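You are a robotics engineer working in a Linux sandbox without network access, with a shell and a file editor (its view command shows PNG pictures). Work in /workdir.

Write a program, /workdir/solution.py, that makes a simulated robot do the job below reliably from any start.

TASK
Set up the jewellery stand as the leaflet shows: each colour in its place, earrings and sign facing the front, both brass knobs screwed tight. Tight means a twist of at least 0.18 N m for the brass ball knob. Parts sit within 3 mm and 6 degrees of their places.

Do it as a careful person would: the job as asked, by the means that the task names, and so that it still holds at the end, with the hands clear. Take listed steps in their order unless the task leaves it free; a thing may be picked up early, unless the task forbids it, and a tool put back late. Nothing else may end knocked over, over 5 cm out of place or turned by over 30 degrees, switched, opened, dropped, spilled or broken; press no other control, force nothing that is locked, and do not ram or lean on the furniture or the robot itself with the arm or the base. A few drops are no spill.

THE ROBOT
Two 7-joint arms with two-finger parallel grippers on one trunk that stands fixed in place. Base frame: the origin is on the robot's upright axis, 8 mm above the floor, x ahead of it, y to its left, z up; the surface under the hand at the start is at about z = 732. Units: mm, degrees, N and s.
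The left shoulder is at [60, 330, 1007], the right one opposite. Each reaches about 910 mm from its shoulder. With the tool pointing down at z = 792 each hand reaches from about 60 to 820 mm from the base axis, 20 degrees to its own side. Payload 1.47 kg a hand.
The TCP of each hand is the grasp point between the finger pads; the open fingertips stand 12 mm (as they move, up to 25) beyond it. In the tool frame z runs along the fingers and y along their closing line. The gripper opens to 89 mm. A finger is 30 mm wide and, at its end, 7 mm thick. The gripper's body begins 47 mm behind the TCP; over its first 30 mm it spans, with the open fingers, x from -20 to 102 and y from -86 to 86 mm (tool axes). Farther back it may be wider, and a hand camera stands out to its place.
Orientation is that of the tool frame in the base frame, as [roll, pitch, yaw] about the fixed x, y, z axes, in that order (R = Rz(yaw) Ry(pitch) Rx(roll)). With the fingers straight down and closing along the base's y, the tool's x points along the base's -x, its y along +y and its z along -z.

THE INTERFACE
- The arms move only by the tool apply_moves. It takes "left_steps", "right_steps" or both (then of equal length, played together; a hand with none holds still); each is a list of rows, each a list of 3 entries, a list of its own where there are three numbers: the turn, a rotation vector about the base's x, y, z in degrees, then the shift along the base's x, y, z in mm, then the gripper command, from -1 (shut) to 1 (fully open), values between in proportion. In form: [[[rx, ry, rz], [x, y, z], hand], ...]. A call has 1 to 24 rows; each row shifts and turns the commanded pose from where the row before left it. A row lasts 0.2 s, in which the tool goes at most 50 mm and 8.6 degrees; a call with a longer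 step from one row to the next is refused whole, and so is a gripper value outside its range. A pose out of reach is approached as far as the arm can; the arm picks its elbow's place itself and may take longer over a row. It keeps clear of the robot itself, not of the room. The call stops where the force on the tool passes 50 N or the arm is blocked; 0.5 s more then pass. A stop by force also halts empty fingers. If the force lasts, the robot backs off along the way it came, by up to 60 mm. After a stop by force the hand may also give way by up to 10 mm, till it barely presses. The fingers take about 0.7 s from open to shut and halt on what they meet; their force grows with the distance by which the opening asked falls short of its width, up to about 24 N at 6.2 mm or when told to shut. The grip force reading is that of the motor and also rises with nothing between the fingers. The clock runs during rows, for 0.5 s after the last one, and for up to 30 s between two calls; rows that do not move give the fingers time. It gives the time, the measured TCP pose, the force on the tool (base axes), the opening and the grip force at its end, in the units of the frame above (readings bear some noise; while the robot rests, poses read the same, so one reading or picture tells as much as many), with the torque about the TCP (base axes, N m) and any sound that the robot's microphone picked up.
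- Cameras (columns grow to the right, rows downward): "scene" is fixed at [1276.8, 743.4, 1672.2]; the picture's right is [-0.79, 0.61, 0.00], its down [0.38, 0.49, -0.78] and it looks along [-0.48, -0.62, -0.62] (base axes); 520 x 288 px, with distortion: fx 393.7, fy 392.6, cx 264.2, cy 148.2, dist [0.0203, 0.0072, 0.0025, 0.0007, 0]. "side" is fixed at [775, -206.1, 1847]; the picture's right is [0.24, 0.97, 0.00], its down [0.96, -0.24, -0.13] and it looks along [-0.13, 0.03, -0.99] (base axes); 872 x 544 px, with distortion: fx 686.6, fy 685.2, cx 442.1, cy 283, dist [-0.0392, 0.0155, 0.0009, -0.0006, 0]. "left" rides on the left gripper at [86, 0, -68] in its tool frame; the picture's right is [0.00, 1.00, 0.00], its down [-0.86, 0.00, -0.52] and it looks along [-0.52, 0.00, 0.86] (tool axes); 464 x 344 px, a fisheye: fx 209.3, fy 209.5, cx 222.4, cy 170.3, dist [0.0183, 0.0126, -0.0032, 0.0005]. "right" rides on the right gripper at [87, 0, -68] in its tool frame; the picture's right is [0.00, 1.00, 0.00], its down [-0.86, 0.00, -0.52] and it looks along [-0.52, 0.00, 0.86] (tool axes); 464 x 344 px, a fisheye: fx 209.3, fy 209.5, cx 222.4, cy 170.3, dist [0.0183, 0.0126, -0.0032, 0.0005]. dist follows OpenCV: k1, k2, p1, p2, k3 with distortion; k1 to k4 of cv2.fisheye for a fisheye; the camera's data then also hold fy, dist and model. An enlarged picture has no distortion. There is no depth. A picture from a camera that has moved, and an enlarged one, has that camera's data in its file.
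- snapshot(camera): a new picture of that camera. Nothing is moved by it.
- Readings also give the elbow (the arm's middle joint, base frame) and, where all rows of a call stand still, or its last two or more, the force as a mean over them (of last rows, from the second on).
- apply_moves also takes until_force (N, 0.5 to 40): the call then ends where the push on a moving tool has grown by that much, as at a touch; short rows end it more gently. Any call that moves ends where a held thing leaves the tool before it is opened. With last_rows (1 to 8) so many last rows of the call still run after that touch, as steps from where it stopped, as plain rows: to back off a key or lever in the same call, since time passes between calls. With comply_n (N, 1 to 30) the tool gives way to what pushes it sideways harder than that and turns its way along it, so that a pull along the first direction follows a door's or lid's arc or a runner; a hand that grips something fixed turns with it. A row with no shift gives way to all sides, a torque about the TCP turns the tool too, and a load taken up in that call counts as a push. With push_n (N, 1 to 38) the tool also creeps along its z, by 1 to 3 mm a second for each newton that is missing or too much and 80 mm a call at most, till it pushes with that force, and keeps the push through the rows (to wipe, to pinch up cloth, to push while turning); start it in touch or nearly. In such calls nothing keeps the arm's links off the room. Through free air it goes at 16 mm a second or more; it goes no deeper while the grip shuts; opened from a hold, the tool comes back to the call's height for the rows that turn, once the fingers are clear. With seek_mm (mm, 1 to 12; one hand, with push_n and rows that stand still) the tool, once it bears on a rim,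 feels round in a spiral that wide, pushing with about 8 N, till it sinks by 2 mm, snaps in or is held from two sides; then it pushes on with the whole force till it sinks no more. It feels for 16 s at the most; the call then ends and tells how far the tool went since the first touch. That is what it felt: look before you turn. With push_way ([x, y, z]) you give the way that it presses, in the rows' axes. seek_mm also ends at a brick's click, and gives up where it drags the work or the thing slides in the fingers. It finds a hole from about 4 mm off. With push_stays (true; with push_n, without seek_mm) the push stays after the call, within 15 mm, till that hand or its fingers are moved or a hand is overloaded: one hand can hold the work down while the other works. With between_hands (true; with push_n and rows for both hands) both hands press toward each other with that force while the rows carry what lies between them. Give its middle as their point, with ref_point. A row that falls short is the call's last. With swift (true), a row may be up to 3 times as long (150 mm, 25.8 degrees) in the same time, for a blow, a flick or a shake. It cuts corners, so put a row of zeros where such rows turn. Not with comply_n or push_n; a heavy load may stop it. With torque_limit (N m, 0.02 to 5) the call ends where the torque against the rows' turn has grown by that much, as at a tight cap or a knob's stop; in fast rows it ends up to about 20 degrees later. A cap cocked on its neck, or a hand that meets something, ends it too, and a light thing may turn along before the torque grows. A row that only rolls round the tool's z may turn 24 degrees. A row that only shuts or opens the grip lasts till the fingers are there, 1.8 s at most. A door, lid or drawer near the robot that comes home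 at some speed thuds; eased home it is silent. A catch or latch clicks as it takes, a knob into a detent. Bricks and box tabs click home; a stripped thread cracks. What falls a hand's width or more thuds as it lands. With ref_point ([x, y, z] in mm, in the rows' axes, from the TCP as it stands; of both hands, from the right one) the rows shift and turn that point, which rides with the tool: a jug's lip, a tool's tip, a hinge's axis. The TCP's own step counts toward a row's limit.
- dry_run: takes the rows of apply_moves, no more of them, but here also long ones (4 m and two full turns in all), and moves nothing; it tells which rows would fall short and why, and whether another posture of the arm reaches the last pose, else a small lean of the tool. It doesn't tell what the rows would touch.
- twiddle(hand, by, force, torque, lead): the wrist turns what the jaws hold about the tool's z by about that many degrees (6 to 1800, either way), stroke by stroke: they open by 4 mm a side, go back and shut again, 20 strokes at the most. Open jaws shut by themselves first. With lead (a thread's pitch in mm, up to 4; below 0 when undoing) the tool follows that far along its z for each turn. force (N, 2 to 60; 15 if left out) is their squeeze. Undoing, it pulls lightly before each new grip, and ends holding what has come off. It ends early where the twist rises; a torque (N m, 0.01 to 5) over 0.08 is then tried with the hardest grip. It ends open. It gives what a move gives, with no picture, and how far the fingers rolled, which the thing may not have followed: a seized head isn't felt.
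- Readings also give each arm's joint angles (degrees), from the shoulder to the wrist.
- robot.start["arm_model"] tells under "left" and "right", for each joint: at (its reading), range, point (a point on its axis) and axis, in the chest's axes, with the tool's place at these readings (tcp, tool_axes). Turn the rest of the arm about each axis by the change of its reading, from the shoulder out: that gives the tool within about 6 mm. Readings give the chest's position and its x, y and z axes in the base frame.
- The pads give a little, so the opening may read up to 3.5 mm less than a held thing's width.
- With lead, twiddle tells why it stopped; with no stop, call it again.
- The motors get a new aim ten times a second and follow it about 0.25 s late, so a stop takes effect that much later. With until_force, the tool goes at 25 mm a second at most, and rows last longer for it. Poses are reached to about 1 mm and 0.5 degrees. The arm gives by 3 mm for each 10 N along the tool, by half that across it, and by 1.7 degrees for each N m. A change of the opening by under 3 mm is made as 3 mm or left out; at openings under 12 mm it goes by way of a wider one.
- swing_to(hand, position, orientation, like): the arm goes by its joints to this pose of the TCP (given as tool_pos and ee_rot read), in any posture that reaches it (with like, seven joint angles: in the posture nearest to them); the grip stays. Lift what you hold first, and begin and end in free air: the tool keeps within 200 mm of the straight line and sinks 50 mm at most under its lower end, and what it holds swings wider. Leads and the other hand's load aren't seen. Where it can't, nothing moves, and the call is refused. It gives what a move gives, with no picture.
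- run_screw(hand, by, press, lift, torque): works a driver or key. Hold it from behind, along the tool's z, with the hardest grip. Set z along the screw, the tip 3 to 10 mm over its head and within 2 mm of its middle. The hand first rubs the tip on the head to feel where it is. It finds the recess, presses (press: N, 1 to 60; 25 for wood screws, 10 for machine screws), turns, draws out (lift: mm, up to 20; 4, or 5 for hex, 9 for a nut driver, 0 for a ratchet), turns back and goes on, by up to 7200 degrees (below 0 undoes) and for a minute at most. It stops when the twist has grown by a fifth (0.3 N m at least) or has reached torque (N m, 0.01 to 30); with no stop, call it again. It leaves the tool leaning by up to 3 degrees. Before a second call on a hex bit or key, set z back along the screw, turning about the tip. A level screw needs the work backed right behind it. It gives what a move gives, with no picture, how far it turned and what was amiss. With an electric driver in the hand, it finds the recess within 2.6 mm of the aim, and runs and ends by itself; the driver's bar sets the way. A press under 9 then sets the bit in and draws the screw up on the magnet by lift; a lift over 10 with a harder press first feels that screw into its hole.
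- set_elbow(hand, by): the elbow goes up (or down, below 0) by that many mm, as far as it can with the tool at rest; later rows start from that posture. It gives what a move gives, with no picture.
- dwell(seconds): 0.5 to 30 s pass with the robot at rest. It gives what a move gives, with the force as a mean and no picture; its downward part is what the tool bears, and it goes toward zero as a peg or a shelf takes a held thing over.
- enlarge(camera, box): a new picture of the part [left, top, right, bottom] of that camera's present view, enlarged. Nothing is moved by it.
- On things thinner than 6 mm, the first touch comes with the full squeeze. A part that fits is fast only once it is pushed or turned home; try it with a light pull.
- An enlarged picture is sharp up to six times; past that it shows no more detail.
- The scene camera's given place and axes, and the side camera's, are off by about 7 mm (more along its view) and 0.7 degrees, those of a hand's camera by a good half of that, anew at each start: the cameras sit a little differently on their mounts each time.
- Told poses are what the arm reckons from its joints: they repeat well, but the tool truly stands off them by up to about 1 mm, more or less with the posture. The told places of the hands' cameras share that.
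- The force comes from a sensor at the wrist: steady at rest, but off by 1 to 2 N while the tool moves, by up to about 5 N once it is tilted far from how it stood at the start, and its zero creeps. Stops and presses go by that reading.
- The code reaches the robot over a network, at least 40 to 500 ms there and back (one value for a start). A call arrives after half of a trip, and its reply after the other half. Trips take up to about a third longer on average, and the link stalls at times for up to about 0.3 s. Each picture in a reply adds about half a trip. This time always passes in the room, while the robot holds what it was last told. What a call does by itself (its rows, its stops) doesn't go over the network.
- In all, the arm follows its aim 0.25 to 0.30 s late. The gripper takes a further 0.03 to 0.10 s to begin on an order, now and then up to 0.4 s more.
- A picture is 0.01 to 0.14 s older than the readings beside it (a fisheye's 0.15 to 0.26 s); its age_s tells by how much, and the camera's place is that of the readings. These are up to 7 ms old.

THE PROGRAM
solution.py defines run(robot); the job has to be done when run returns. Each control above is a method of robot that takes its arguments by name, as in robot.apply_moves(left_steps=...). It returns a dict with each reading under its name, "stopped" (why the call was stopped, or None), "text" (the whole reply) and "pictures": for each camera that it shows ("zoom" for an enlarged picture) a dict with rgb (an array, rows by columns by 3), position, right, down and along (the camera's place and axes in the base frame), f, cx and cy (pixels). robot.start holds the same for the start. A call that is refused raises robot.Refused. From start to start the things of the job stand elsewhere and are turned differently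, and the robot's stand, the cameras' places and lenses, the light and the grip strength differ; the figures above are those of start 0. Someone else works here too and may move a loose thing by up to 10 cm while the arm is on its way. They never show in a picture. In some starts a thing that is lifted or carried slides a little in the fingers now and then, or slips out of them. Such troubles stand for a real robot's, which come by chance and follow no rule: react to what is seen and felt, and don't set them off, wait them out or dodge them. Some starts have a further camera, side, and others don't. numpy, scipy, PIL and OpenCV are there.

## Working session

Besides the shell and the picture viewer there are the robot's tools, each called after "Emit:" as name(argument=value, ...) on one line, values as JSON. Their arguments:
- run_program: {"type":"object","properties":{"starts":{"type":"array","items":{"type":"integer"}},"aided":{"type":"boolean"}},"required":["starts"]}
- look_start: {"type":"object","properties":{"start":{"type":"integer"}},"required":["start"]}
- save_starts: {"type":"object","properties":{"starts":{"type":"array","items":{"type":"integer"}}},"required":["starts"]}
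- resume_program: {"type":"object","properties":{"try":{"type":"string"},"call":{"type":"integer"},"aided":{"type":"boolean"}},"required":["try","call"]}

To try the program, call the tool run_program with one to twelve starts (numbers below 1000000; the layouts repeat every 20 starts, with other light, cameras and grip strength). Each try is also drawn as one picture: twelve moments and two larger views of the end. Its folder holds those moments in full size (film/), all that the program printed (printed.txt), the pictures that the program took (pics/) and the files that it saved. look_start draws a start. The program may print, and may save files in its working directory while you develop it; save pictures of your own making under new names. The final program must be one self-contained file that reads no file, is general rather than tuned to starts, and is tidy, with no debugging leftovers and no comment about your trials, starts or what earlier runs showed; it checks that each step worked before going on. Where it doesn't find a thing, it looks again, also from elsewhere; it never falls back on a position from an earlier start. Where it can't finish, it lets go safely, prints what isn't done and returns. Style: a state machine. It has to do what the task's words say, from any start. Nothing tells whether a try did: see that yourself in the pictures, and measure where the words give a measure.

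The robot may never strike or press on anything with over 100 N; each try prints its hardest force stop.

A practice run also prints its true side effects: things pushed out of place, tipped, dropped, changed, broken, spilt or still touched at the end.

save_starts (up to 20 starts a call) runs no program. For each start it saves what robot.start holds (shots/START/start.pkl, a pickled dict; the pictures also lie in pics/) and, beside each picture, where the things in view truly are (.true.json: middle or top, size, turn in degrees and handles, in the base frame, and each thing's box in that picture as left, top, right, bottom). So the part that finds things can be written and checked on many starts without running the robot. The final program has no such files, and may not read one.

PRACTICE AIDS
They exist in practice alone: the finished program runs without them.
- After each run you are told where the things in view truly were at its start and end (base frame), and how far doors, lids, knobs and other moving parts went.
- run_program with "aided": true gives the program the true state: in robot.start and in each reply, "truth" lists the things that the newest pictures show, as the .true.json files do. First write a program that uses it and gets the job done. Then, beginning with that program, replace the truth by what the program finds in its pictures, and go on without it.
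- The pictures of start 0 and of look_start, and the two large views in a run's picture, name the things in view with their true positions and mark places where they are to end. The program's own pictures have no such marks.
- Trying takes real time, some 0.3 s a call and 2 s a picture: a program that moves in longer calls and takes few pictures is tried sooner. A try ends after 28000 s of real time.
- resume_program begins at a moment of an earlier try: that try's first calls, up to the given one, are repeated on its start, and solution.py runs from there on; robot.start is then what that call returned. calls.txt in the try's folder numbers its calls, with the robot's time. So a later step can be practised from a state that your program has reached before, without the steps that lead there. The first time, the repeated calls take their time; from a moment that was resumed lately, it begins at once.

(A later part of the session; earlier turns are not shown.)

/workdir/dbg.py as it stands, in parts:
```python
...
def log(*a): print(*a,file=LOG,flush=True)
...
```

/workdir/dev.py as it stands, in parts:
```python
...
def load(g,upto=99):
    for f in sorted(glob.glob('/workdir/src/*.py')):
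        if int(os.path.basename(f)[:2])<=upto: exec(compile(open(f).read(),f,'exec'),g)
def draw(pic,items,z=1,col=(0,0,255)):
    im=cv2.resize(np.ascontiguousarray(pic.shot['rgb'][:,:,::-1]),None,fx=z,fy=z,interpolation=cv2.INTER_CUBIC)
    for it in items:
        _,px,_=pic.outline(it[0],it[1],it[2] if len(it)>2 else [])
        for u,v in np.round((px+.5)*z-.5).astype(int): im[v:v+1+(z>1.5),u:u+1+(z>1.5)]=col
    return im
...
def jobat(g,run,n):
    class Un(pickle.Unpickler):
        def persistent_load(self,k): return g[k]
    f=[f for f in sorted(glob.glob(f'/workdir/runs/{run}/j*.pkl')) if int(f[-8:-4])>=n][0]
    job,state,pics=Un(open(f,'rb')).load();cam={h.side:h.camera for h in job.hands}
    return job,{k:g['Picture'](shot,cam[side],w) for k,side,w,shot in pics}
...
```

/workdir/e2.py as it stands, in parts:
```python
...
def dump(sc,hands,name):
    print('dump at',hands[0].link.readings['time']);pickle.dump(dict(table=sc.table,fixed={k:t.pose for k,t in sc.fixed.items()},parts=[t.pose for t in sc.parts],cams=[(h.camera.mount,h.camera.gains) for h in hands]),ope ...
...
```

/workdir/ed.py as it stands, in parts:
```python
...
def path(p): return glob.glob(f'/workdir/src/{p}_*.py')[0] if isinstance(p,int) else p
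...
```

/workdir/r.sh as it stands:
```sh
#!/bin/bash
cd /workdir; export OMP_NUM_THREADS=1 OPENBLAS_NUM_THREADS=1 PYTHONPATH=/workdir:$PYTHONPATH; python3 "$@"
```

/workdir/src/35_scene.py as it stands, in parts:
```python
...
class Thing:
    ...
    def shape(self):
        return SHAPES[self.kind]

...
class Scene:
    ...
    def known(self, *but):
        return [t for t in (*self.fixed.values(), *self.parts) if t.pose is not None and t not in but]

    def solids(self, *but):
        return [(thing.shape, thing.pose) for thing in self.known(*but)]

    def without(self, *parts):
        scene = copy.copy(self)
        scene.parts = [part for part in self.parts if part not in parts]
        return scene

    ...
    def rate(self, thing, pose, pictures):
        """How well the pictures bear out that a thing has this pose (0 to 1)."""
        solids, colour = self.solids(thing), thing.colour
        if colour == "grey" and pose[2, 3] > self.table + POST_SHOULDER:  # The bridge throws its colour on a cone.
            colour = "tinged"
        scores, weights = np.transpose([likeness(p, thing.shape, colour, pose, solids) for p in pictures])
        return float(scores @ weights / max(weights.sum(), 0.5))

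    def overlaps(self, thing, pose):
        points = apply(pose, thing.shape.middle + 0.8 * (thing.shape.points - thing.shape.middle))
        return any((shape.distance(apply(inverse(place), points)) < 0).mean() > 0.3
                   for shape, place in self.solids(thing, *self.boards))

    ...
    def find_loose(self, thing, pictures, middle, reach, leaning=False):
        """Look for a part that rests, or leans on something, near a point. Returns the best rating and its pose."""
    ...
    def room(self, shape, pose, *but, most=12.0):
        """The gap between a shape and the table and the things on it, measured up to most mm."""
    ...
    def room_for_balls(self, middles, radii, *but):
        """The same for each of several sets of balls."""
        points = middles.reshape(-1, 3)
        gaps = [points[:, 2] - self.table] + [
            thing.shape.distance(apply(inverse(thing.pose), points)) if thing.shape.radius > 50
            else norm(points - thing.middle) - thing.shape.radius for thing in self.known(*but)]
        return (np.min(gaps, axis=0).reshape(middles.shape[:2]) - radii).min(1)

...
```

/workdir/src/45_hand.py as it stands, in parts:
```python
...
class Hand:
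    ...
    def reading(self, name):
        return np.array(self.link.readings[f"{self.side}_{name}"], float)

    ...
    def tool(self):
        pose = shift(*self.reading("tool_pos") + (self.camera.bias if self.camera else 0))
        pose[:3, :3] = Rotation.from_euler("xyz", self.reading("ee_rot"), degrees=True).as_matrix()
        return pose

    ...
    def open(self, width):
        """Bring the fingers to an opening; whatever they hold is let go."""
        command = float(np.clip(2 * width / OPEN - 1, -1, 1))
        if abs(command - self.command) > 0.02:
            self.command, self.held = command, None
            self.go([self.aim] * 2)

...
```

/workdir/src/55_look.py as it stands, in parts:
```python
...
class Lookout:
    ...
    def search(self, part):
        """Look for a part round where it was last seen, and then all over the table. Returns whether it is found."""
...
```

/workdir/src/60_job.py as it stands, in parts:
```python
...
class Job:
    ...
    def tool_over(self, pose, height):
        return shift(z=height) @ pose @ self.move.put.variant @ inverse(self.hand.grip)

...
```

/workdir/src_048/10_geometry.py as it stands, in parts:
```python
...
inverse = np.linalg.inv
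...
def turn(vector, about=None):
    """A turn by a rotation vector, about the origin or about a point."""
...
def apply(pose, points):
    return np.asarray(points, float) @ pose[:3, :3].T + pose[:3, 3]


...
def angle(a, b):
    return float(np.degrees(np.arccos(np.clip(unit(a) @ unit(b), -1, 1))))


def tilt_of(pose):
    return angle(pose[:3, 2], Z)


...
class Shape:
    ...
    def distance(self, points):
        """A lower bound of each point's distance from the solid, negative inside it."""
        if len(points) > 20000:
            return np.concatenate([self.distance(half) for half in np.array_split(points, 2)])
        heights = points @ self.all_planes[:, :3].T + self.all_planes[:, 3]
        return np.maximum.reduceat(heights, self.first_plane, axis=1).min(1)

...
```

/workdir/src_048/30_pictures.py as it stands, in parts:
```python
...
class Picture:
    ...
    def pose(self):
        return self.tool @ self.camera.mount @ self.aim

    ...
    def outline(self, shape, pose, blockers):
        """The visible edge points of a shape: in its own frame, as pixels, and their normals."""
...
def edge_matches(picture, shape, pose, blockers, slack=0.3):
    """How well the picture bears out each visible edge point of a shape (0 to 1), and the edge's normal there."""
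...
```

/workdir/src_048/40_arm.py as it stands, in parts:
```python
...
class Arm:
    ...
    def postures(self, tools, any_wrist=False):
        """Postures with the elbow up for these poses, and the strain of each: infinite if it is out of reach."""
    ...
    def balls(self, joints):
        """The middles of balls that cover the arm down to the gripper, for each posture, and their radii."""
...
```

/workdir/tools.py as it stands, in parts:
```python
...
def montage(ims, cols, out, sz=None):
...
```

View /workdir/v/a.png

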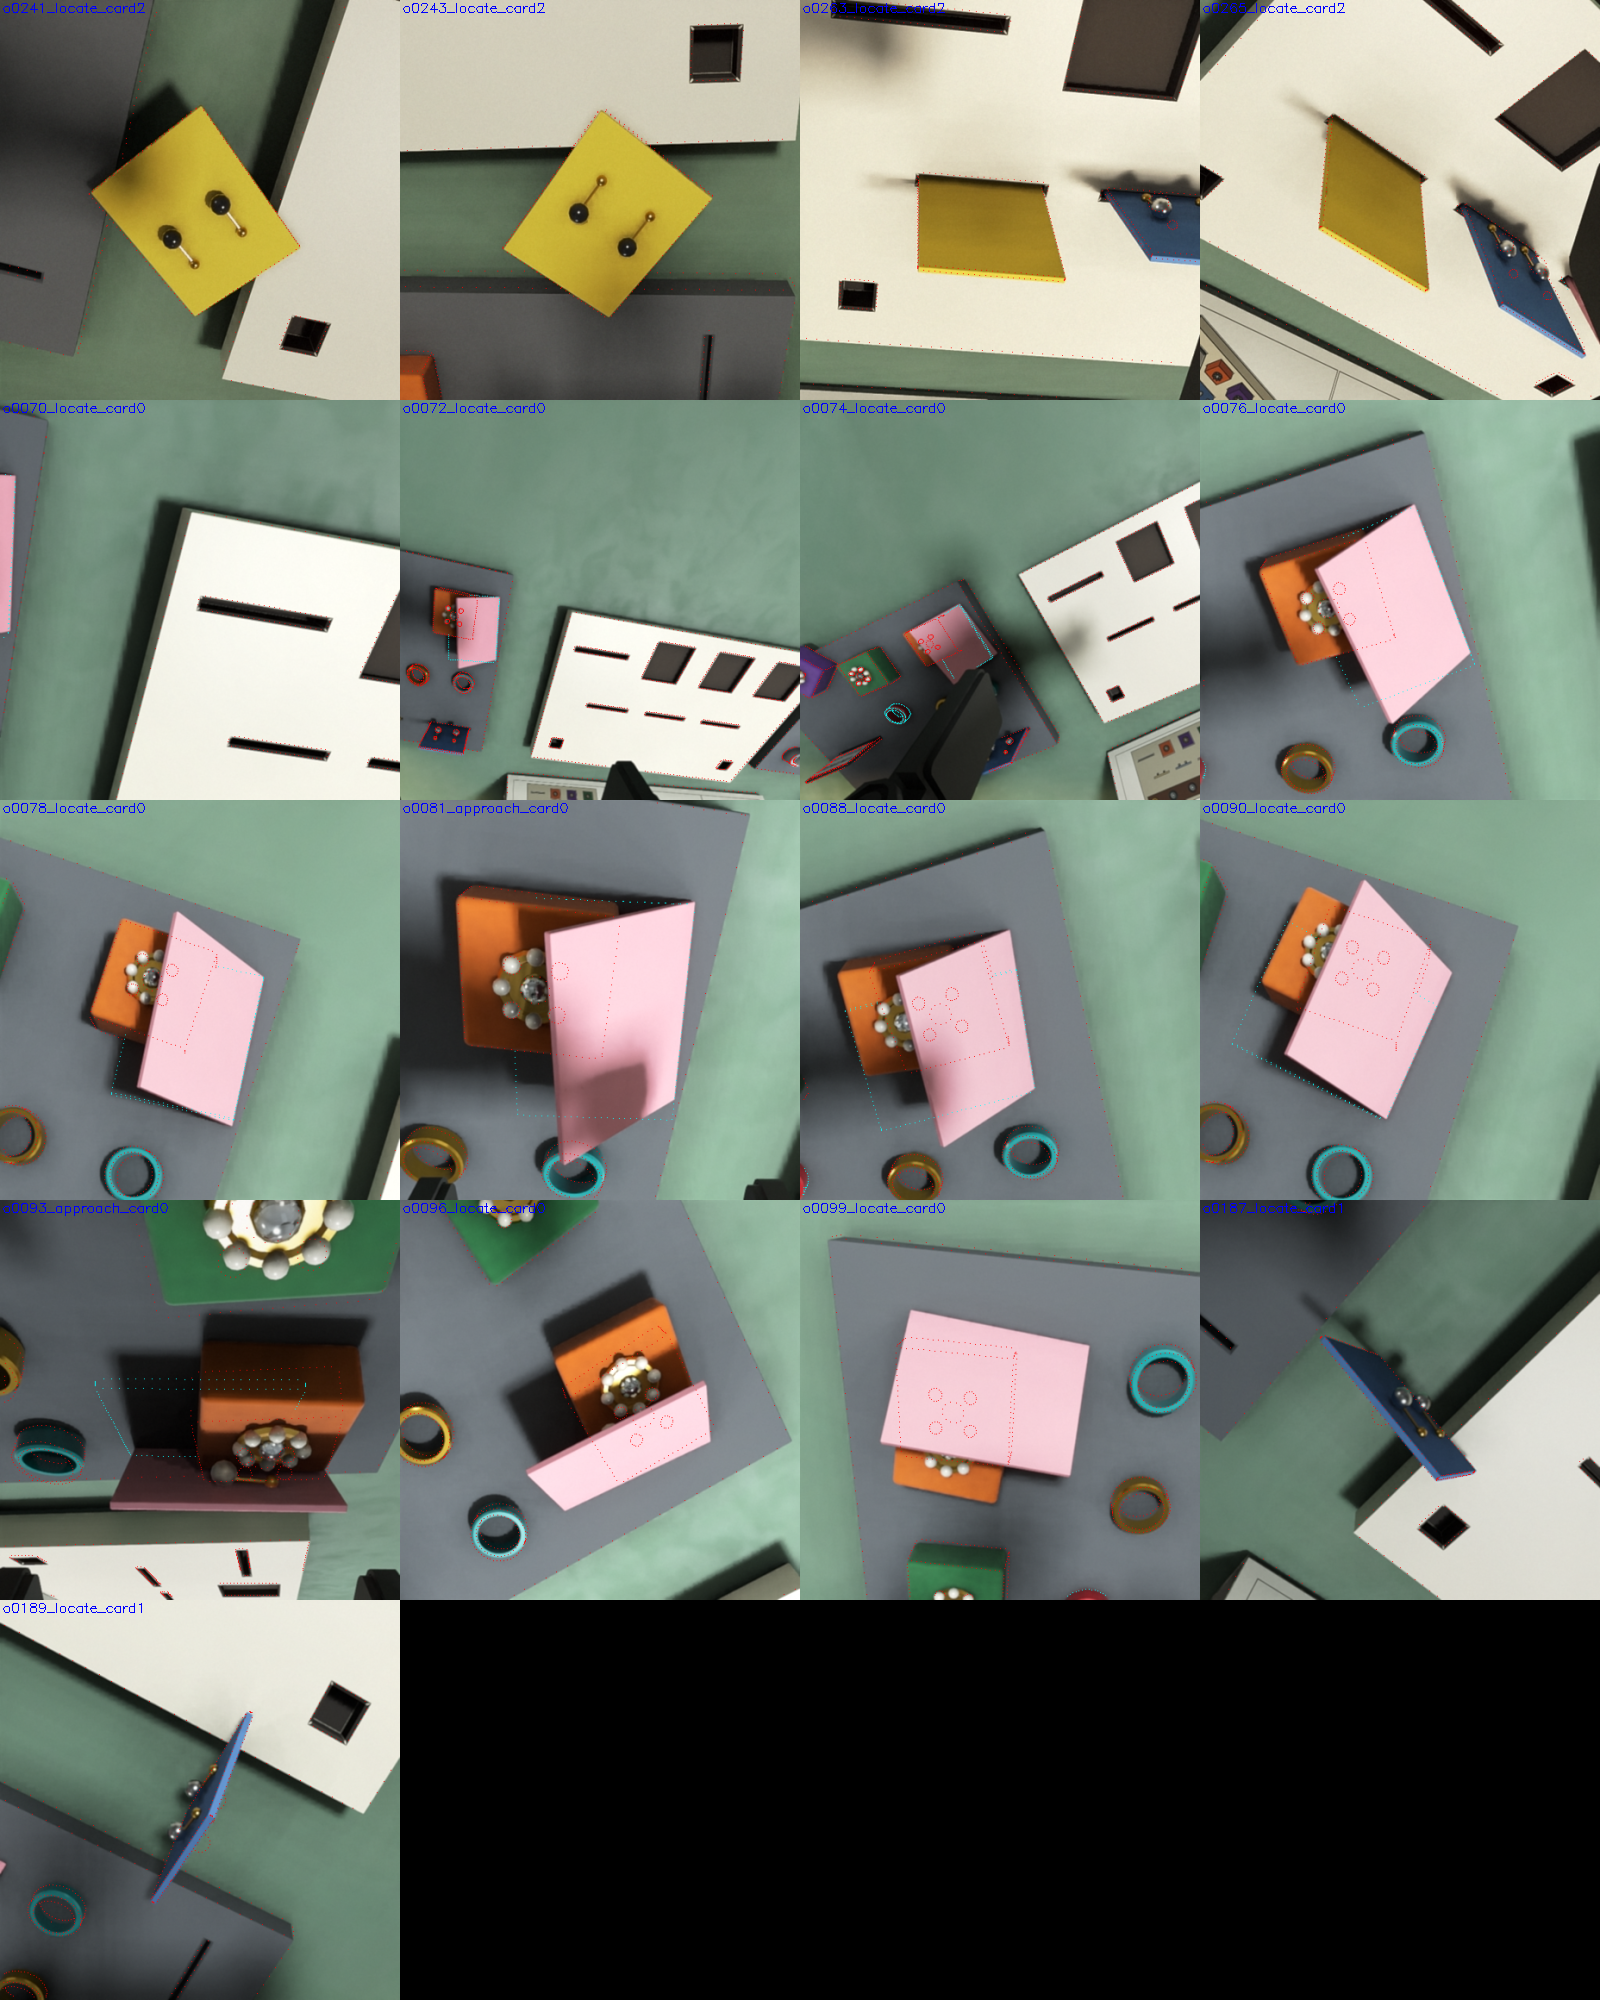

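```bash
cd /workdir; cat m50.py; cat tools.py | head -40; cat ed.py; cat > m54.py <<'E'
from dev import *
load(globals())
for n in (104,108,112,131,135,138,252,255,407,410):
    job,pics=jobat(globals(),'049_start105',n)
    h=job.hands[0];j=h.reading('joint angles');m,r=h.arm.balls(j)
    sc=job.scene
    gaps={str(t):(t.shape.distance(apply(inverse(t.pose),m[0]))-r) for t in sc.known(h.held)}
    k=min(gaps,key=lambda k:gaps[k].min())
    print(n,job.last,j,h.tool[:3,3],k,gaps[k].min().round(1),gaps[k].argmin(),'hand',round(h.room(h.tool,h.opening),1),h.reading('force'),h.arm.postures(h.tool,True))
E
./r.sh m54.py; sed -n '108,113p;133,139p' runs/049_start105/calls.txt | cut -c1-300; ls runs/049_start105/film
```

```text
from dev import *
load(globals())
import re
def face(sc,t,pose,pics):
    tot=n=0;sol=sc.solids(t)
    for p in pics:
        pts=p.outline(t.shape,pose,sol)[0];m=edge_matches(p,t.shape,pose,sol,0.4)[0]
        inner=(np.abs(pts-t.shape.middle)<t.shape.half_size-2)[:,1:].all(1)
        tot+=m[inner].sum();n+=inner.sum()
    return tot/max(n,30),n
for run in sorted(glob.glob('runs/04[467]_start*')):
    for l in open(run+'/log.txt'):
        m=re.match(r'(\d+) locate_(card|sign)',l)
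        if not m or 'SETBACK' in l: continue
        if 'tilt 0' in l or ('tilt 1 ' in l and int(m[1])%3): continue
        try: job,pics=jobat(globals(),os.path.basename(run),int(m[1]))
        except Exception as e: print(run,e);break
        t=job.part;pics=list(pics.values())[-2:]
        if not pics: continue
        fl=t.pose@turn(180*X,t.shape.middle*Z)
        a,b=face(job.scene,t,t.pose,pics),face(job.scene,t,fl,pics)
        print(run[5:],m[1],t,'tilt %.0f'%tilt_of(t.pose),'view',[round(90-angle(p.eye-t.middle,t.pose[:3,0])) for p in pics],'%.2f %d | %.2f %d'%(*a,*b),'<<<' if b[0]>a[0] else '')
import numpy as np, cv2, json, glob, pickle
def montage(ims, cols, out, sz=None):
    ims=[cv2.imread(i) if isinstance(i,str) else i for i in ims]
    if sz: ims=[cv2.resize(i,sz,interpolation=cv2.INTER_AREA if i.shape[1]>sz[0] else cv2.INTER_CUBIC) for i in ims]
    h=max(i.shape[0] for i in ims); w=max(i.shape[1] for i in ims)
    rows=(len(ims)+cols-1)//cols
    M=np.zeros((rows*h,cols*w,3),np.uint8)
    for k,i in enumerate(ims):
        if i.ndim==2: i=np.dstack([i]*3)
        M[k//cols*h:k//cols*h+i.shape[0],k%cols*w:k%cols*w+i.shape[1]]=i
    cv2.imwrite(out,M)
def truth(s):
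    T={}
    for f in sorted(glob.glob(f'shots/{s}/pics/*.true.json')):
        for t in json.load(open(f))['things']:
            T[(t['name'],tuple(t['centre']))]=t
    return [T[k] for k in sorted(T)]
from scipy.spatial.transform import Rotation as Rot
from scipy.optimize import least_squares
def loadpic(f):
    p=json.load(open(f.replace('.png','.json')))
    p={k:(np.array(v) if isinstance(v,list) else v) for k,v in p.items()}
    p['rgb']=cv2.imread(f)[:,:,::-1].copy(); return p
def pproj(p,X):
    X=np.atleast_2d(X)-p['position'];z=X@p['along']
    return np.c_[p['f']*(X@p['right'])/z+p['cx'],p.get('fy',p['f'])*(X@p['down'])/z+p['cy']]
def pray(p,uv):
    uv=np.atleast_2d(uv).astype(float)
    return np.outer((uv[:,0]-p['cx'])/p['f'],p['right'])+np.outer((uv[:,1]-p['cy'])/p.get('fy',p['f']),p['down'])+p['along']
def pback(p,uv,z):
    d=pray(p,uv);return p['position']+d*((z-p['position'][2])/d[:,2])[:,None]
def tri(obs):
    A=np.zeros((3,3));b=np.zeros(3)
    for p,uv in obs:
        d=pray(p,uv)[0];d/=np.linalg.norm(d);M=np.eye(3)-np.outer(d,d);A+=M;b+=M@p['position']
    return np.linalg.solve(A,b)
import glob
def path(p): return glob.glob(f'/workdir/src/{p}_*.py')[0] if isinstance(p,int) else p
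def sub(p,a,b):
    p=path(p);s=open(p).read();assert a in s,(p,a);open(p,'w').write(s.replace(a,b))
def between(p,a,b,new):
    p=path(p);s=open(p).read();i=s.index(a);j=s.index(b,i+1) if b else len(s);open(p,'w').write(s[:i]+new+s[j:])
104 grasp_card0 [-30.1  53.8  -3.8  70.2  35.4  86.   35.5] [603.76 522.88 789.04] grey jewellery tray 124.3 61 hand 12.0 [0.2 0.3 0.3] (array([[-32.52,  53.76,   0.  ,  70.32,  32.71,  85.01,  36.72]]), array([0.13]))
108 carry_card0 [ 48.6  43.5 -34.3 109.6 -23.  -14.   48.9] [707.96  84.18 828.94] cream leaflet 14.9 36 hand 12.0 [0.3 0.1 0. ] (array([[  17.1 ,   38.32,    0.  ,   96.8 , -103.53,    7.01,  110.24]]), array([10.]))
112 recover_card0 [ 49.4  49.  -36.6 109.8 -21.1 -22.8  48.2] [709.66  86.38 808.04] cream leaflet -1.5 38 hand 4.6 [0.5 0.  0.3] (array([[  17.55,   41.47,    0.  ,   93.11, -128.41,    6.87,  133.26]]), array([10.]))
131 grasp_card0 [-21.   56.2 -19.8  65.7  42.5  90.2  35.8] [607.86 545.08 793.84] cream leaflet 107.7 12 hand 12.0 [0.1 0.3 0.1] (array([[-32.49,  54.38,   0.  ,  66.65,  28.07,  84.8 ,  42.06]]), array([0.14]))
135 carry_card0 [ 49.8  41.8 -27.4 113.6  14.7 -21.   13.3] [704.96  83.98 851.84] cream leaflet -12.2 40 hand 12.0 [0.5 0.  0.2] (array([[  18.87,   34.92,    0.  ,   98.42, -121.77,   10.88,  129.28]]), array([10.]))
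138 recover_card0 [ 49.2  43.2 -26.7 113.3  14.7 -22.2  13.7] [704.56  84.18 840.84] cream leaflet -16.1 40 hand 12.0 [0.4 0.1 0.2] (array([[  19.1 ,   36.11,    0.  ,   98.02, -124.51,   11.45,  132.24]]), array([10.]))
252 carry_card1 [ 45.7  40.7 -21.1 113.   22.8 -22.    2.9] [704.76  84.08 852.74] cream leaflet -12.3 40 hand 12.0 [ 0.2  0.4 -0.1] (array([[  18.75,   34.85,    0.  ,   98.28, -123.17,   10.4 ,  130.43]]), array([10.]))
255 recover_card1 [ 44.1  43.5 -19.4 112.3  21.8 -24.3   4. ] [704.66  84.88 830.84] cream leaflet -20.5 62 hand 3.2 [0.3 0.2 0. ] (array([[  19.13,   37.32,    0.  ,   97.35, -128.14,   11.47,  135.72]]), array([10.]))
407 carry_card2 [ 53.3  43.  -35.4 114.3  -1.7 -20.9  30.7] [705.96  86.18 852.84] cream leaflet -5.8 40 hand 12.0 [ 0.5  0.3 -0.2] (array([[  18.44,   34.93,    0.  ,   98.12, -122.61,   10.09,  129.5 ]]), array([10.]))
410 recover_card2 [ 53.4  43.9 -35.4 114.2  -1.2 -21.6  30.9] [706.06  85.58 848.94] cream leaflet -8.4 40 hand 12.0 [ 0.5  0.2 -0.7] (array([[  18.7 ,   35.38,    0.  ,   97.96, -124.28,   10.65,  131.46]]), array([10.]))
108 287.2 s apply_moves
109 288.6 s set_elbow
110 288.7 s enlarge
111 288.8 s snapshot
112 291.1 s apply_moves
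113 297.1 s apply_moves
133 348.1 s apply_moves
134 350.9 s apply_moves
135 352.6 s set_elbow
136 352.7 s enlarge
137 352.8 s snapshot
138 354.6 s apply_moves
139 360.6 s apply_moves
00_0s.png
01_41s.png
02_80s.png
03_164s.png
04_218s.png
05_310s.png
06_389s.png
07_549s.png
08_692s.png
09_973s.png
10_1139s.png
11_1333s.png
```

```bash
cd /workdir; cat m48.py; cat t8.py; cat > m54.py <<'E'
from dev import *
load(globals())
for run,n in (('049_start105',112),('049_start100',120),('049_start100',210),('049_start103',360),('049_start107',395),('049_start110',316),('049_start110',422),('049_start110',269),('049_start107',113)):
    job,pics=jobat(globals(),run,n)
    h=job.hand;j=h.reading('joint angles');sc=job.scene
    p,s=h.arm.postures(job.tool_over(job.target,0),True)
    print(run,n,job.last,j,'gap',sc.room_for_balls(*h.arm.balls(j),job.part),'plan',p[0].round(),s,sc.room_for_balls(*h.arm.balls(p),job.part))
print(h.arm.range)
E
./r.sh m54.py
```

```text
from dev import *
load(globals())
for run,n in [a.split('@') for a in sys.argv[1:]]:
    job,pics=jobat(globals(),run,int(n));job.failed.clear();t0=time.time();P=job.planner();m=P.first_carry(job.place(job.step)) or P.drag(job.place(job.step))
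    print(run,n,job.part,m and (m.hand.side,round(m.cost,1),m.manner,m.put.station.pose[:3,3],tilt_of(m.put.station.pose@m.put.variant)),'%.0fs'%(time.time()-t0))
from t3 import *
rng=np.random.default_rng(int(sys.argv[1]))
fs=sorted(glob.glob('data/??.pkl'))[int(sys.argv[1])::4]
for f in fs:
  for kind in ('card','sign'):
    sc,hands=world(f);o=f[5:7]+' '+kind;t0=time.time()
    for k in PLACES:
        if k==kind: break
        for t,p in zip([t for t in sc.parts if t.kind==k],sc.places(k)): t.pose=p
    t=[t for t in sc.parts if t.kind==kind][0];place=sc.places(kind)[0];m0=t.middle
    P0=[u.pose for u in sc.parts]
    for tilt in (-90,90):
        for u,p in zip(sc.parts,P0): u.pose=p
        for _ in range(3000):
            yaw=rng.uniform(0,360);P=centred(t.shape,turn(yaw*Z)@turn(tilt*Y),m0+rng.uniform(0,1)*(place[:3,3]-m0)+rng.uniform(-70,70,3)*[1,1,0]+50*Z);P=shift(z=-sc.gap_below(t.shape,P))@P
            if sc.room(t.shape,shift(z=4)@P,t)>0 and np.ptp(sc.ground(apply(P,t.shape.cloud)))<1: break
        t.pose=P;o+=' | %d/%d@%d,%d,%d '%(tilt,yaw,*t.middle[:2],t.middle[2]-sc.table)
        if len(sys.argv)>2 and sys.argv[2] not in o: continue
        for n in range(7):
            t1=time.time();Pl=Planner(sc,hands,t);cr=Pl.first_carry(place) or (Pl.stray_plate and Pl.drag(place))
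            if not cr and kind=='card' and not sc.is_built_in(sc.parts[12]):
                o+='+'
                for u,p in list(zip([u for u in sc.parts if u.kind==kind],sc.places(kind)))[1:]:
                    if t not in sc.in_the_way(u,way_into(kind,p)): u.pose=p
                Pl=Planner(sc,hands,t);cr=Pl.first_carry(place) or (Pl.stray_plate and Pl.drag(place))
            cr=cr or Pl.drag(place)
            if time.time()-t1>10: o+='(%.0fs)'%(time.time()-t1)
            if not cr: o+='XXXX';break
            o+='D' if cr.manner is not State.GRASP else '%s%.0f'%(cr.hand.side[0].upper() if tilt_of(cr.put.station.pose)<20 else cr.hand.side[0],cr.cost)
            t.pose=cr.put.station.pose
            if cr.put.station.goal: break
    print(o,flush=True)
049_start105 112 recover_card0 [ 49.4  49.  -36.6 109.8 -21.1 -22.8  48.2] gap [-1.49] plan [  18.   44.    0.   92. -132.    7.  137.] [10.] [30.88]
049_start100 120 seat_card0 [  55.1   52.9  -15.2   76.9  -40.    27.2 -101. ] gap [6.24] plan [ 45.  52.   0.  75. -55.  33. -95.] [0.91] [12.67]
049_start100 210 seat_card1 [  4.2  32.4  21.  111.4 -99.4  24.4 -68.3] gap [28.22] plan [ 22.  31.   0. 111. -92.  15. -69.] [4.27] [33.33]
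049_start103 360 seat_sign0 [  9.2  43.3 -23.7 144.5  -5.8 -64.8  18. ] gap [60.04] plan [-13.  40.   0. 145.  -0. -63.  -0.] [10.] [61.61]
049_start107 395 seat_sign0 [   5.8   28.1  -14.2  118.8  158.1   22.1 -157.5] gap [90.77] plan [-13.  37.   0. 132. -13. -43.   2.] [10.] [87.4]
049_start110 316 seat_card2 [  55.8   49.9  -42.    94.9 -102.2    2.3  143.1] gap [35.37] plan [  24.   40.    0.   99. -110.   24.  128.] [10.] [38.41]
049_start110 422 seat_sign0 [ 12.   44.4 -19.5 143.7  -6.3 -66.2  15.4] gap [60.04] plan [ -6.  42.   0. 144.  -2. -65.   0.] [10.] [61.6]
049_start110 269 seat_card1 [ 25.4  34.3   0.2 105.9 -88.6  14.3 -75.3] gap [42.24] plan [ 25.  34.   0. 106. -85.  14. -79.] [3.62] [47.86]
049_start107 113 seat_card0 [ 18.5  47.5  25.4  87.8 -83.7  35.8 -85.1] gap [33.01] plan [ 36.  44.   0.  89. -63.  24. -92.] [1.35] [27.59]
[[-175.  175.]
 [-116.  118.]
 [-175.  175.]
 [  -3.  181.]
 [-175.  175.]
 [ -95.  178.]
 [-175.  175.]]
```

```bash
cd /workdir; cat > m55.py <<'E'
from dev import *
load(globals())
import re
out=[]
for run in sorted(glob.glob('runs/04[6789]_start*')):
    for l in open(run+'/log.txt'):
        m=re.match(r'(\d+) locate_(card|sign)',l)
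        if not m or 'SETBACK' in l: continue
        tilt=int(re.search(r'tilt (\d+)',l)[1])
        if tilt<8 and '049' not in run and int(m[1])%5: continue
        job,pics=jobat(globals(),os.path.basename(run),int(m[1]))
        if len(pics)<2: continue
        out.append((os.path.basename(run),int(m[1])))
pickle.dump(out,open('data/plates.pkl','wb'));print(len(out))
E
./r.sh m55.py
cat > m56.py <<'E'
from dev import *
load(globals())
def edge(sc,t,pose,pics):
    marks=[]
    for p in pics:
        sight=t.shape,pose,sc.solids(t)
        pts=p.outline(*sight)[0]
        inner=(np.abs(pts-t.shape.middle)<t.shape.half_size-2)[:,1:].all(1)
        marks.extend(edge_matches(p,*sight,0.4)[0][inner])
    return sum(marks)-0.25*len(marks)
ims=[]
for run,n in pickle.load(open('data/plates.pkl','rb')):
    job,pics=jobat(globals(),run,n);t=job.part;pics=list(pics.values())[-2:];sc=job.scene
    P=[t.pose@turn(180*a,t.shape.middle*Z) for a in (0*X,X,Z,Y)]
    e=[edge(sc,t,p,pics) for p in P];r=[sc.rate(t,p,pics) for p in P]
    print(run,n,t,'tilt %.0f'%tilt_of(t.pose),'view',[round(90-angle(p.eye-t.middle,t.pose[:3,0])) for p in pics],np.round(e),np.round(r,2),'<<<' if np.argmax(e) else '')
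    if np.argmax(e):
        for p in pics:
            im=cv2.resize(draw(p,[(t.shape,P[np.argmax(e)],sc.solids(t))]),(300,300));cv2.putText(im,f'{run} {n}',(2,12),0,.45,(255,0,0),1);ims.append(im)
montage(ims,6,'v/a.png')
E
./r.sh m56.py | grep -n "" | awk '/<<</ || /049/' | cut -c1-130 | head -120
```

```text
165
5:046_start82 570 pink card tilt 2 view [0, 15] [ 21.  22. -11.  -9.] [0.61 0.63 0.45 0.46] <<<
15:047_start83 630 yellow card tilt 1 view [13, 3] [31. 32. -7. -3.] [0.78 0.79 0.59 0.62] <<<
22:048_start87 480 yellow card tilt 2 view [15, -1] [ 21.  35. -10.  -8.] [0.68 0.72 0.49 0.5 ] <<<
45:048_start90 730 black sign tilt 0 view [-8, -2] [ 0.  0. 59. 10.] [0.85 0.85 0.68 0.63] <<<
52:049_start100 55 pink card tilt 2 view [15, -1] [ 40.  25. -11.  -8.] [0.84 0.82 0.59 0.6 ] 
53:049_start100 86 pink card tilt 79 view [-67, -73] [  0.   0. -32. -32.] [0.73 0.73 0.51 0.51] 
54:049_start100 106 pink card tilt 90 view [-70, -70] [  0.   0. -31. -31.] [0.74 0.74 0.48 0.48] 
55:049_start100 131 blue card tilt 1 view [28, 30] [0. 0. 0. 0.] [0. 0. 0. 0.] 
56:049_start100 139 blue card tilt 2 view [15, -1] [ 29.   8. -11.  -9.] [0.78 0.72 0.6  0.63] 
57:049_start100 169 blue card tilt 90 view [-70, -70] [  0.   0. -32. -32.] [0.91 0.91 0.6  0.6 ] 
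58:049_start100 193 blue card tilt 90 view [-70, -70] [  0.   0. -29. -30.] [0.78 0.78 0.52 0.52] 
59:049_start100 222 yellow card tilt 1 view [28, 24] [0. 0. 0. 0.] [0. 0. 0. 0.] 
60:049_start100 229 yellow card tilt 2 view [15, -1] [25. 20. -8. -8.] [0.78 0.76 0.56 0.59] 
61:049_start100 250 yellow card tilt 75 view [-57, -67] [  0.   0. -31. -32.] [0.7  0.7  0.47 0.47] 
62:049_start100 275 yellow card tilt 90 view [-34, -19] [  3.   1. -20. -19.] [0.93 0.92 0.63 0.63] 
63:049_start100 297 yellow card tilt 90 view [-70, -70] [  0.   0. -28. -30.] [0.71 0.71 0.5  0.5 ] 
64:049_start100 323 black sign tilt 1 view [17, 14] [0. 0. 0. 0.] [0. 0. 0. 0.] 
65:049_start100 330 black sign tilt 1 view [16, 0] [91. 45. 15.  0.] [0.66 0.64 0.59 0.59] 
66:049_start100 407 black sign tilt 90 view [-70, -69] [  0.   0.   4. -17.] [0.4  0.39 0.35 0.31] <<<
67:049_start100 414 black sign tilt 90 view [-70, -70] [  0.   0.  -0. -15.] [0.38 0.37 0.32 0.3 ] 
68:049_start100 421 black sign tilt 90 view [-75, -63] [  0.   0. -14.  -7.] [0.57 0.57 0.45 0.45] 
69:049_start100 467 black sign tilt 90 view [-75, -67] [ 0.  0.  3. -6.] [0.71 0.71 0.55 0.54] <<<
70:049_start100 471 black sign tilt 90 view [-70, -70] [  0.   0. -23. -36.] [0.37 0.37 0.27 0.24] 
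71:049_start101 55 pink card tilt 1 view [17, 10] [35. 27.  2.  1.] [0.72 0.71 0.42 0.42] 
72:049_start101 73 pink card tilt 76 view [-55, -67] [  0.   0. -32. -32.] [0.79 0.79 0.53 0.53] 
73:049_start101 91 pink card tilt 90 view [-70, -70] [  0.   0. -31. -32.] [0.66 0.66 0.43 0.42] 
74:049_start101 113 blue card tilt 1 view [21, 20] [0. 0. 0. 0.] [0. 0. 0. 0.] 
75:049_start101 117 blue card tilt 2 view [18, -6] [ 31.  19. -11. -10.] [0.82 0.78 0.6  0.65] 
76:049_start101 135 blue card tilt 7 view [0, -13] [ -2.   2. -24. -18.] [0.44 0.45 0.39 0.41] <<<
77:049_start101 155 blue card tilt 98 view [4, -8] [ -2.  -6. -14. -11.] [0.51 0.5  0.44 0.45] 
78:049_start101 198 blue card tilt 18 view [-19, 4] [ -1.  21. -12. -11.] [0.76 0.81 0.66 0.68] <<<
79:049_start101 224 yellow card tilt 1 view [14, 2] [24. 31. -8.  0.] [0.61 0.63 0.46 0.5 ] <<<
80:049_start101 243 yellow card tilt 90 view [-70, -70] [  0.   0. -24.  62.] [0.52 0.66 0.53 0.63] <<<
81:049_start101 265 yellow card tilt 6 view [-38, -34] [  0.   0. -27. -19.] [0.7  0.7  0.44 0.45] 
82:049_start101 287 black sign tilt 2 view [1, 15] [94. 38. 10.  0.] [0.66 0.57 0.47 0.52] 
83:049_start101 348 black sign tilt 90 view [-82, -68] [  0.   0.   6. -12.] [0.6  0.6  0.48 0.45] <<<
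84:049_start101 355 black sign tilt 91 view [-70, -65] [  0.   0. -18.  -8.] [0.5 0.5 0.4 0.4] 
85:049_start101 371 black sign tilt 90 view [-72, -70] [0. 0. 0. 0.] [0.34 0.34 0.34 0.34] 
86:049_start101 375 black sign tilt 90 view [-71, -64] [  0.   0. -10.  -4.] [0.57 0.57 0.47 0.46] 
87:049_start101 379 black sign tilt 90 view [-75, -66] [ 0.  0.  5. -8.] [0.61 0.61 0.51 0.5 ] <<<
88:049_start103 55 pink card tilt 1 view [18, 5] [37. 19. -1. -3.] [0.8  0.77 0.67 0.67] 
89:049_start103 78 pink card tilt 101 view [-80, -60] [  0.   0. -16. -24.] [0.53 0.53 0.39 0.36] 
90:049_start103 90 pink card tilt 78 view [-68, -73] [  0.   0. -13. -14.] [0.4  0.4  0.29 0.29] 
91:049_start103 171 blue card tilt 2 view [17, -6] [ 25.  12. -12. -11.] [0.85 0.83 0.58 0.64] 
92:049_start103 189 blue card tilt 59 view [-13, -6] [ -1.  -4.  22. -20.] [0.7  0.7  0.73 0.62] <<<
93:049_start103 216 yellow card tilt 2 view [17, -6] [ 20.  22. -12. -11.] [0.81 0.85 0.56 0.58] <<<
94:049_start103 234 yellow card tilt 84 view [-66, -67] [  0.   0. -32. -32.] [0.69 0.69 0.46 0.46] 
95:049_start103 257 yellow card tilt 90 view [-70, -70] [  0.   0. -32. -32.] [0.83 0.83 0.55 0.55] Traceback (most recent call last):
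  File "/workdir/m56.py", line 14, in <module>
    P=[t.pose@turn(180*a,t.shape.middle*Z) for a in (0*X,X,Z,Y)]
       ~~~~~~^~~~~~~~~~~~~~~~~~~~~~~~~~~~~
ValueError: matmul: Input operand 0 does not have enough dimensions (has 0, gufunc core with signature (n?,k),(k,m?)->(n?,m?) requires 1)
```

View /workdir/v/a.png

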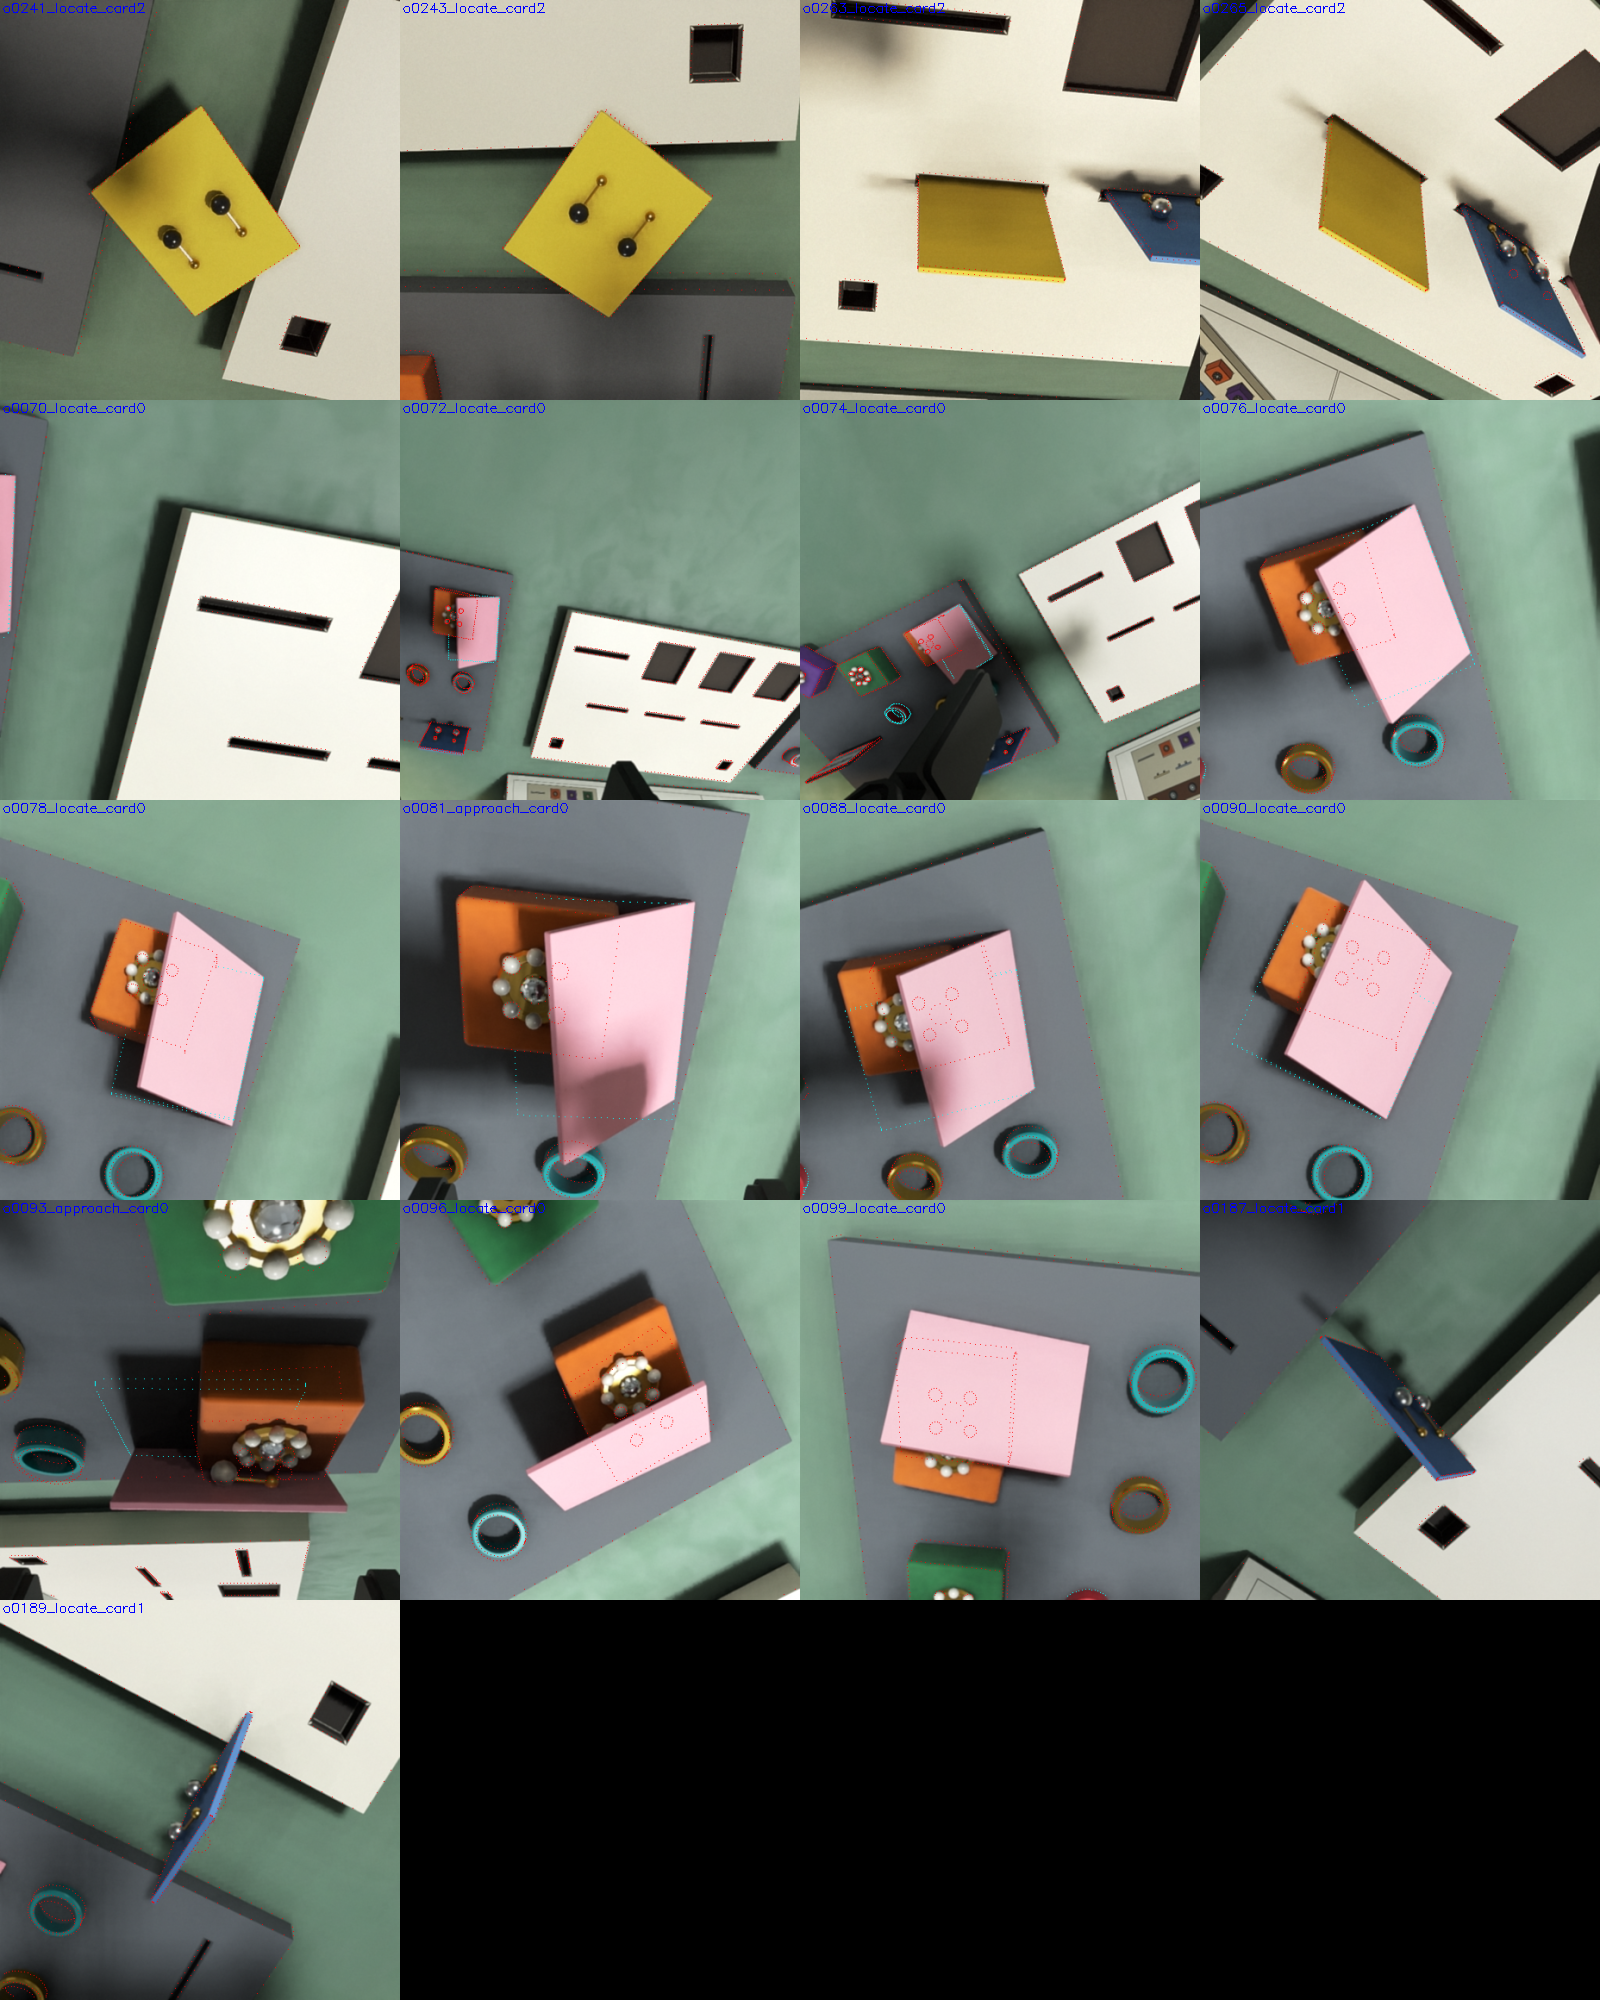

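```bash
cd /workdir; cat > m57.py <<'E'
from dev import *
load(globals())
ims=[]
for a in sys.argv[1:]:
    run,n=a.split('@');job,pics=jobat(globals(),run,int(n));t=job.part;pics=list(pics.values())[-2:];sc=job.scene;m=t.middle
    for s2 in (sc,sc.without(*[p for p in sc.parts if p is not t])):
        t0=time.time();s,p=s2.find_loose(t,pics,m,25,True);print(a,round(s,2),apply(p,t.shape.middle),tilt_of(p),p[2,0],'now',round(s2.rate(t,t.pose,pics),2),'full',round(sc.rate(t,p,pics),2),sc.overlaps(t,p),'%.0fs'%(time.time()-t0))
        ims+=[cv2.resize(draw(q,[(t.shape,p)],col=(255,0,0)),(350,350)) for q in pics]
montage(ims,4,'v/a.png')
E
./r.sh m57.py 049_start103@78 049_start103@90 049_start101@135 049_start101@155 049_start110@82
```

```text
049_start103@78 0.38 [703.17 276.38 773.58] 94.88680322811103 -0.9719826734156832 now 0.53 full 0.38 False 21s
049_start103@78 0.8 [705.98 272.86 777.82] 90.0051673514783 -0.7181938407182491 now 0.47 full 0.8 False 21s
049_start103@90 0.41 [704.97 288.38 781.73] 72.63733982634578 -0.6743002874585048 now 0.4 full 0.41 False 20s
049_start103@90 0.79 [701.35 288.52 777.72] 89.73226985954147 -0.7206656013450864 now 0.34 full 0.8 False 20s
049_start101@135 0.36 [701.41 101.84 804.43] 152.48649275200964 -0.1828141852566563 now 0.44 full 0.36 False 20s
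049_start101@135 0.36 [701.41 101.84 804.43] 152.48649275200964 -0.1828141852566563 now 0.44 full 0.36 False 20s
049_start101@155 0.47 [707.08  42.53 787.3 ] 100.43668176270684 -0.040793802776204556 now 0.51 full 0.47 False 20s
049_start101@155 0.47 [707.08  42.53 787.3 ] 100.43668176270684 -0.040793802776204556 now 0.51 full 0.47 False 20s
049_start110@82 0.44 [674.29 177.37 785.15] 71.70185166931454 0.019016823104328246 now 0.44 full 0.44 False 21s
049_start110@82 0.44 [674.49 181.87 787.23] 74.01286136415754 0.016008713347609227 now 0.44 full 0.44 False 21s
```

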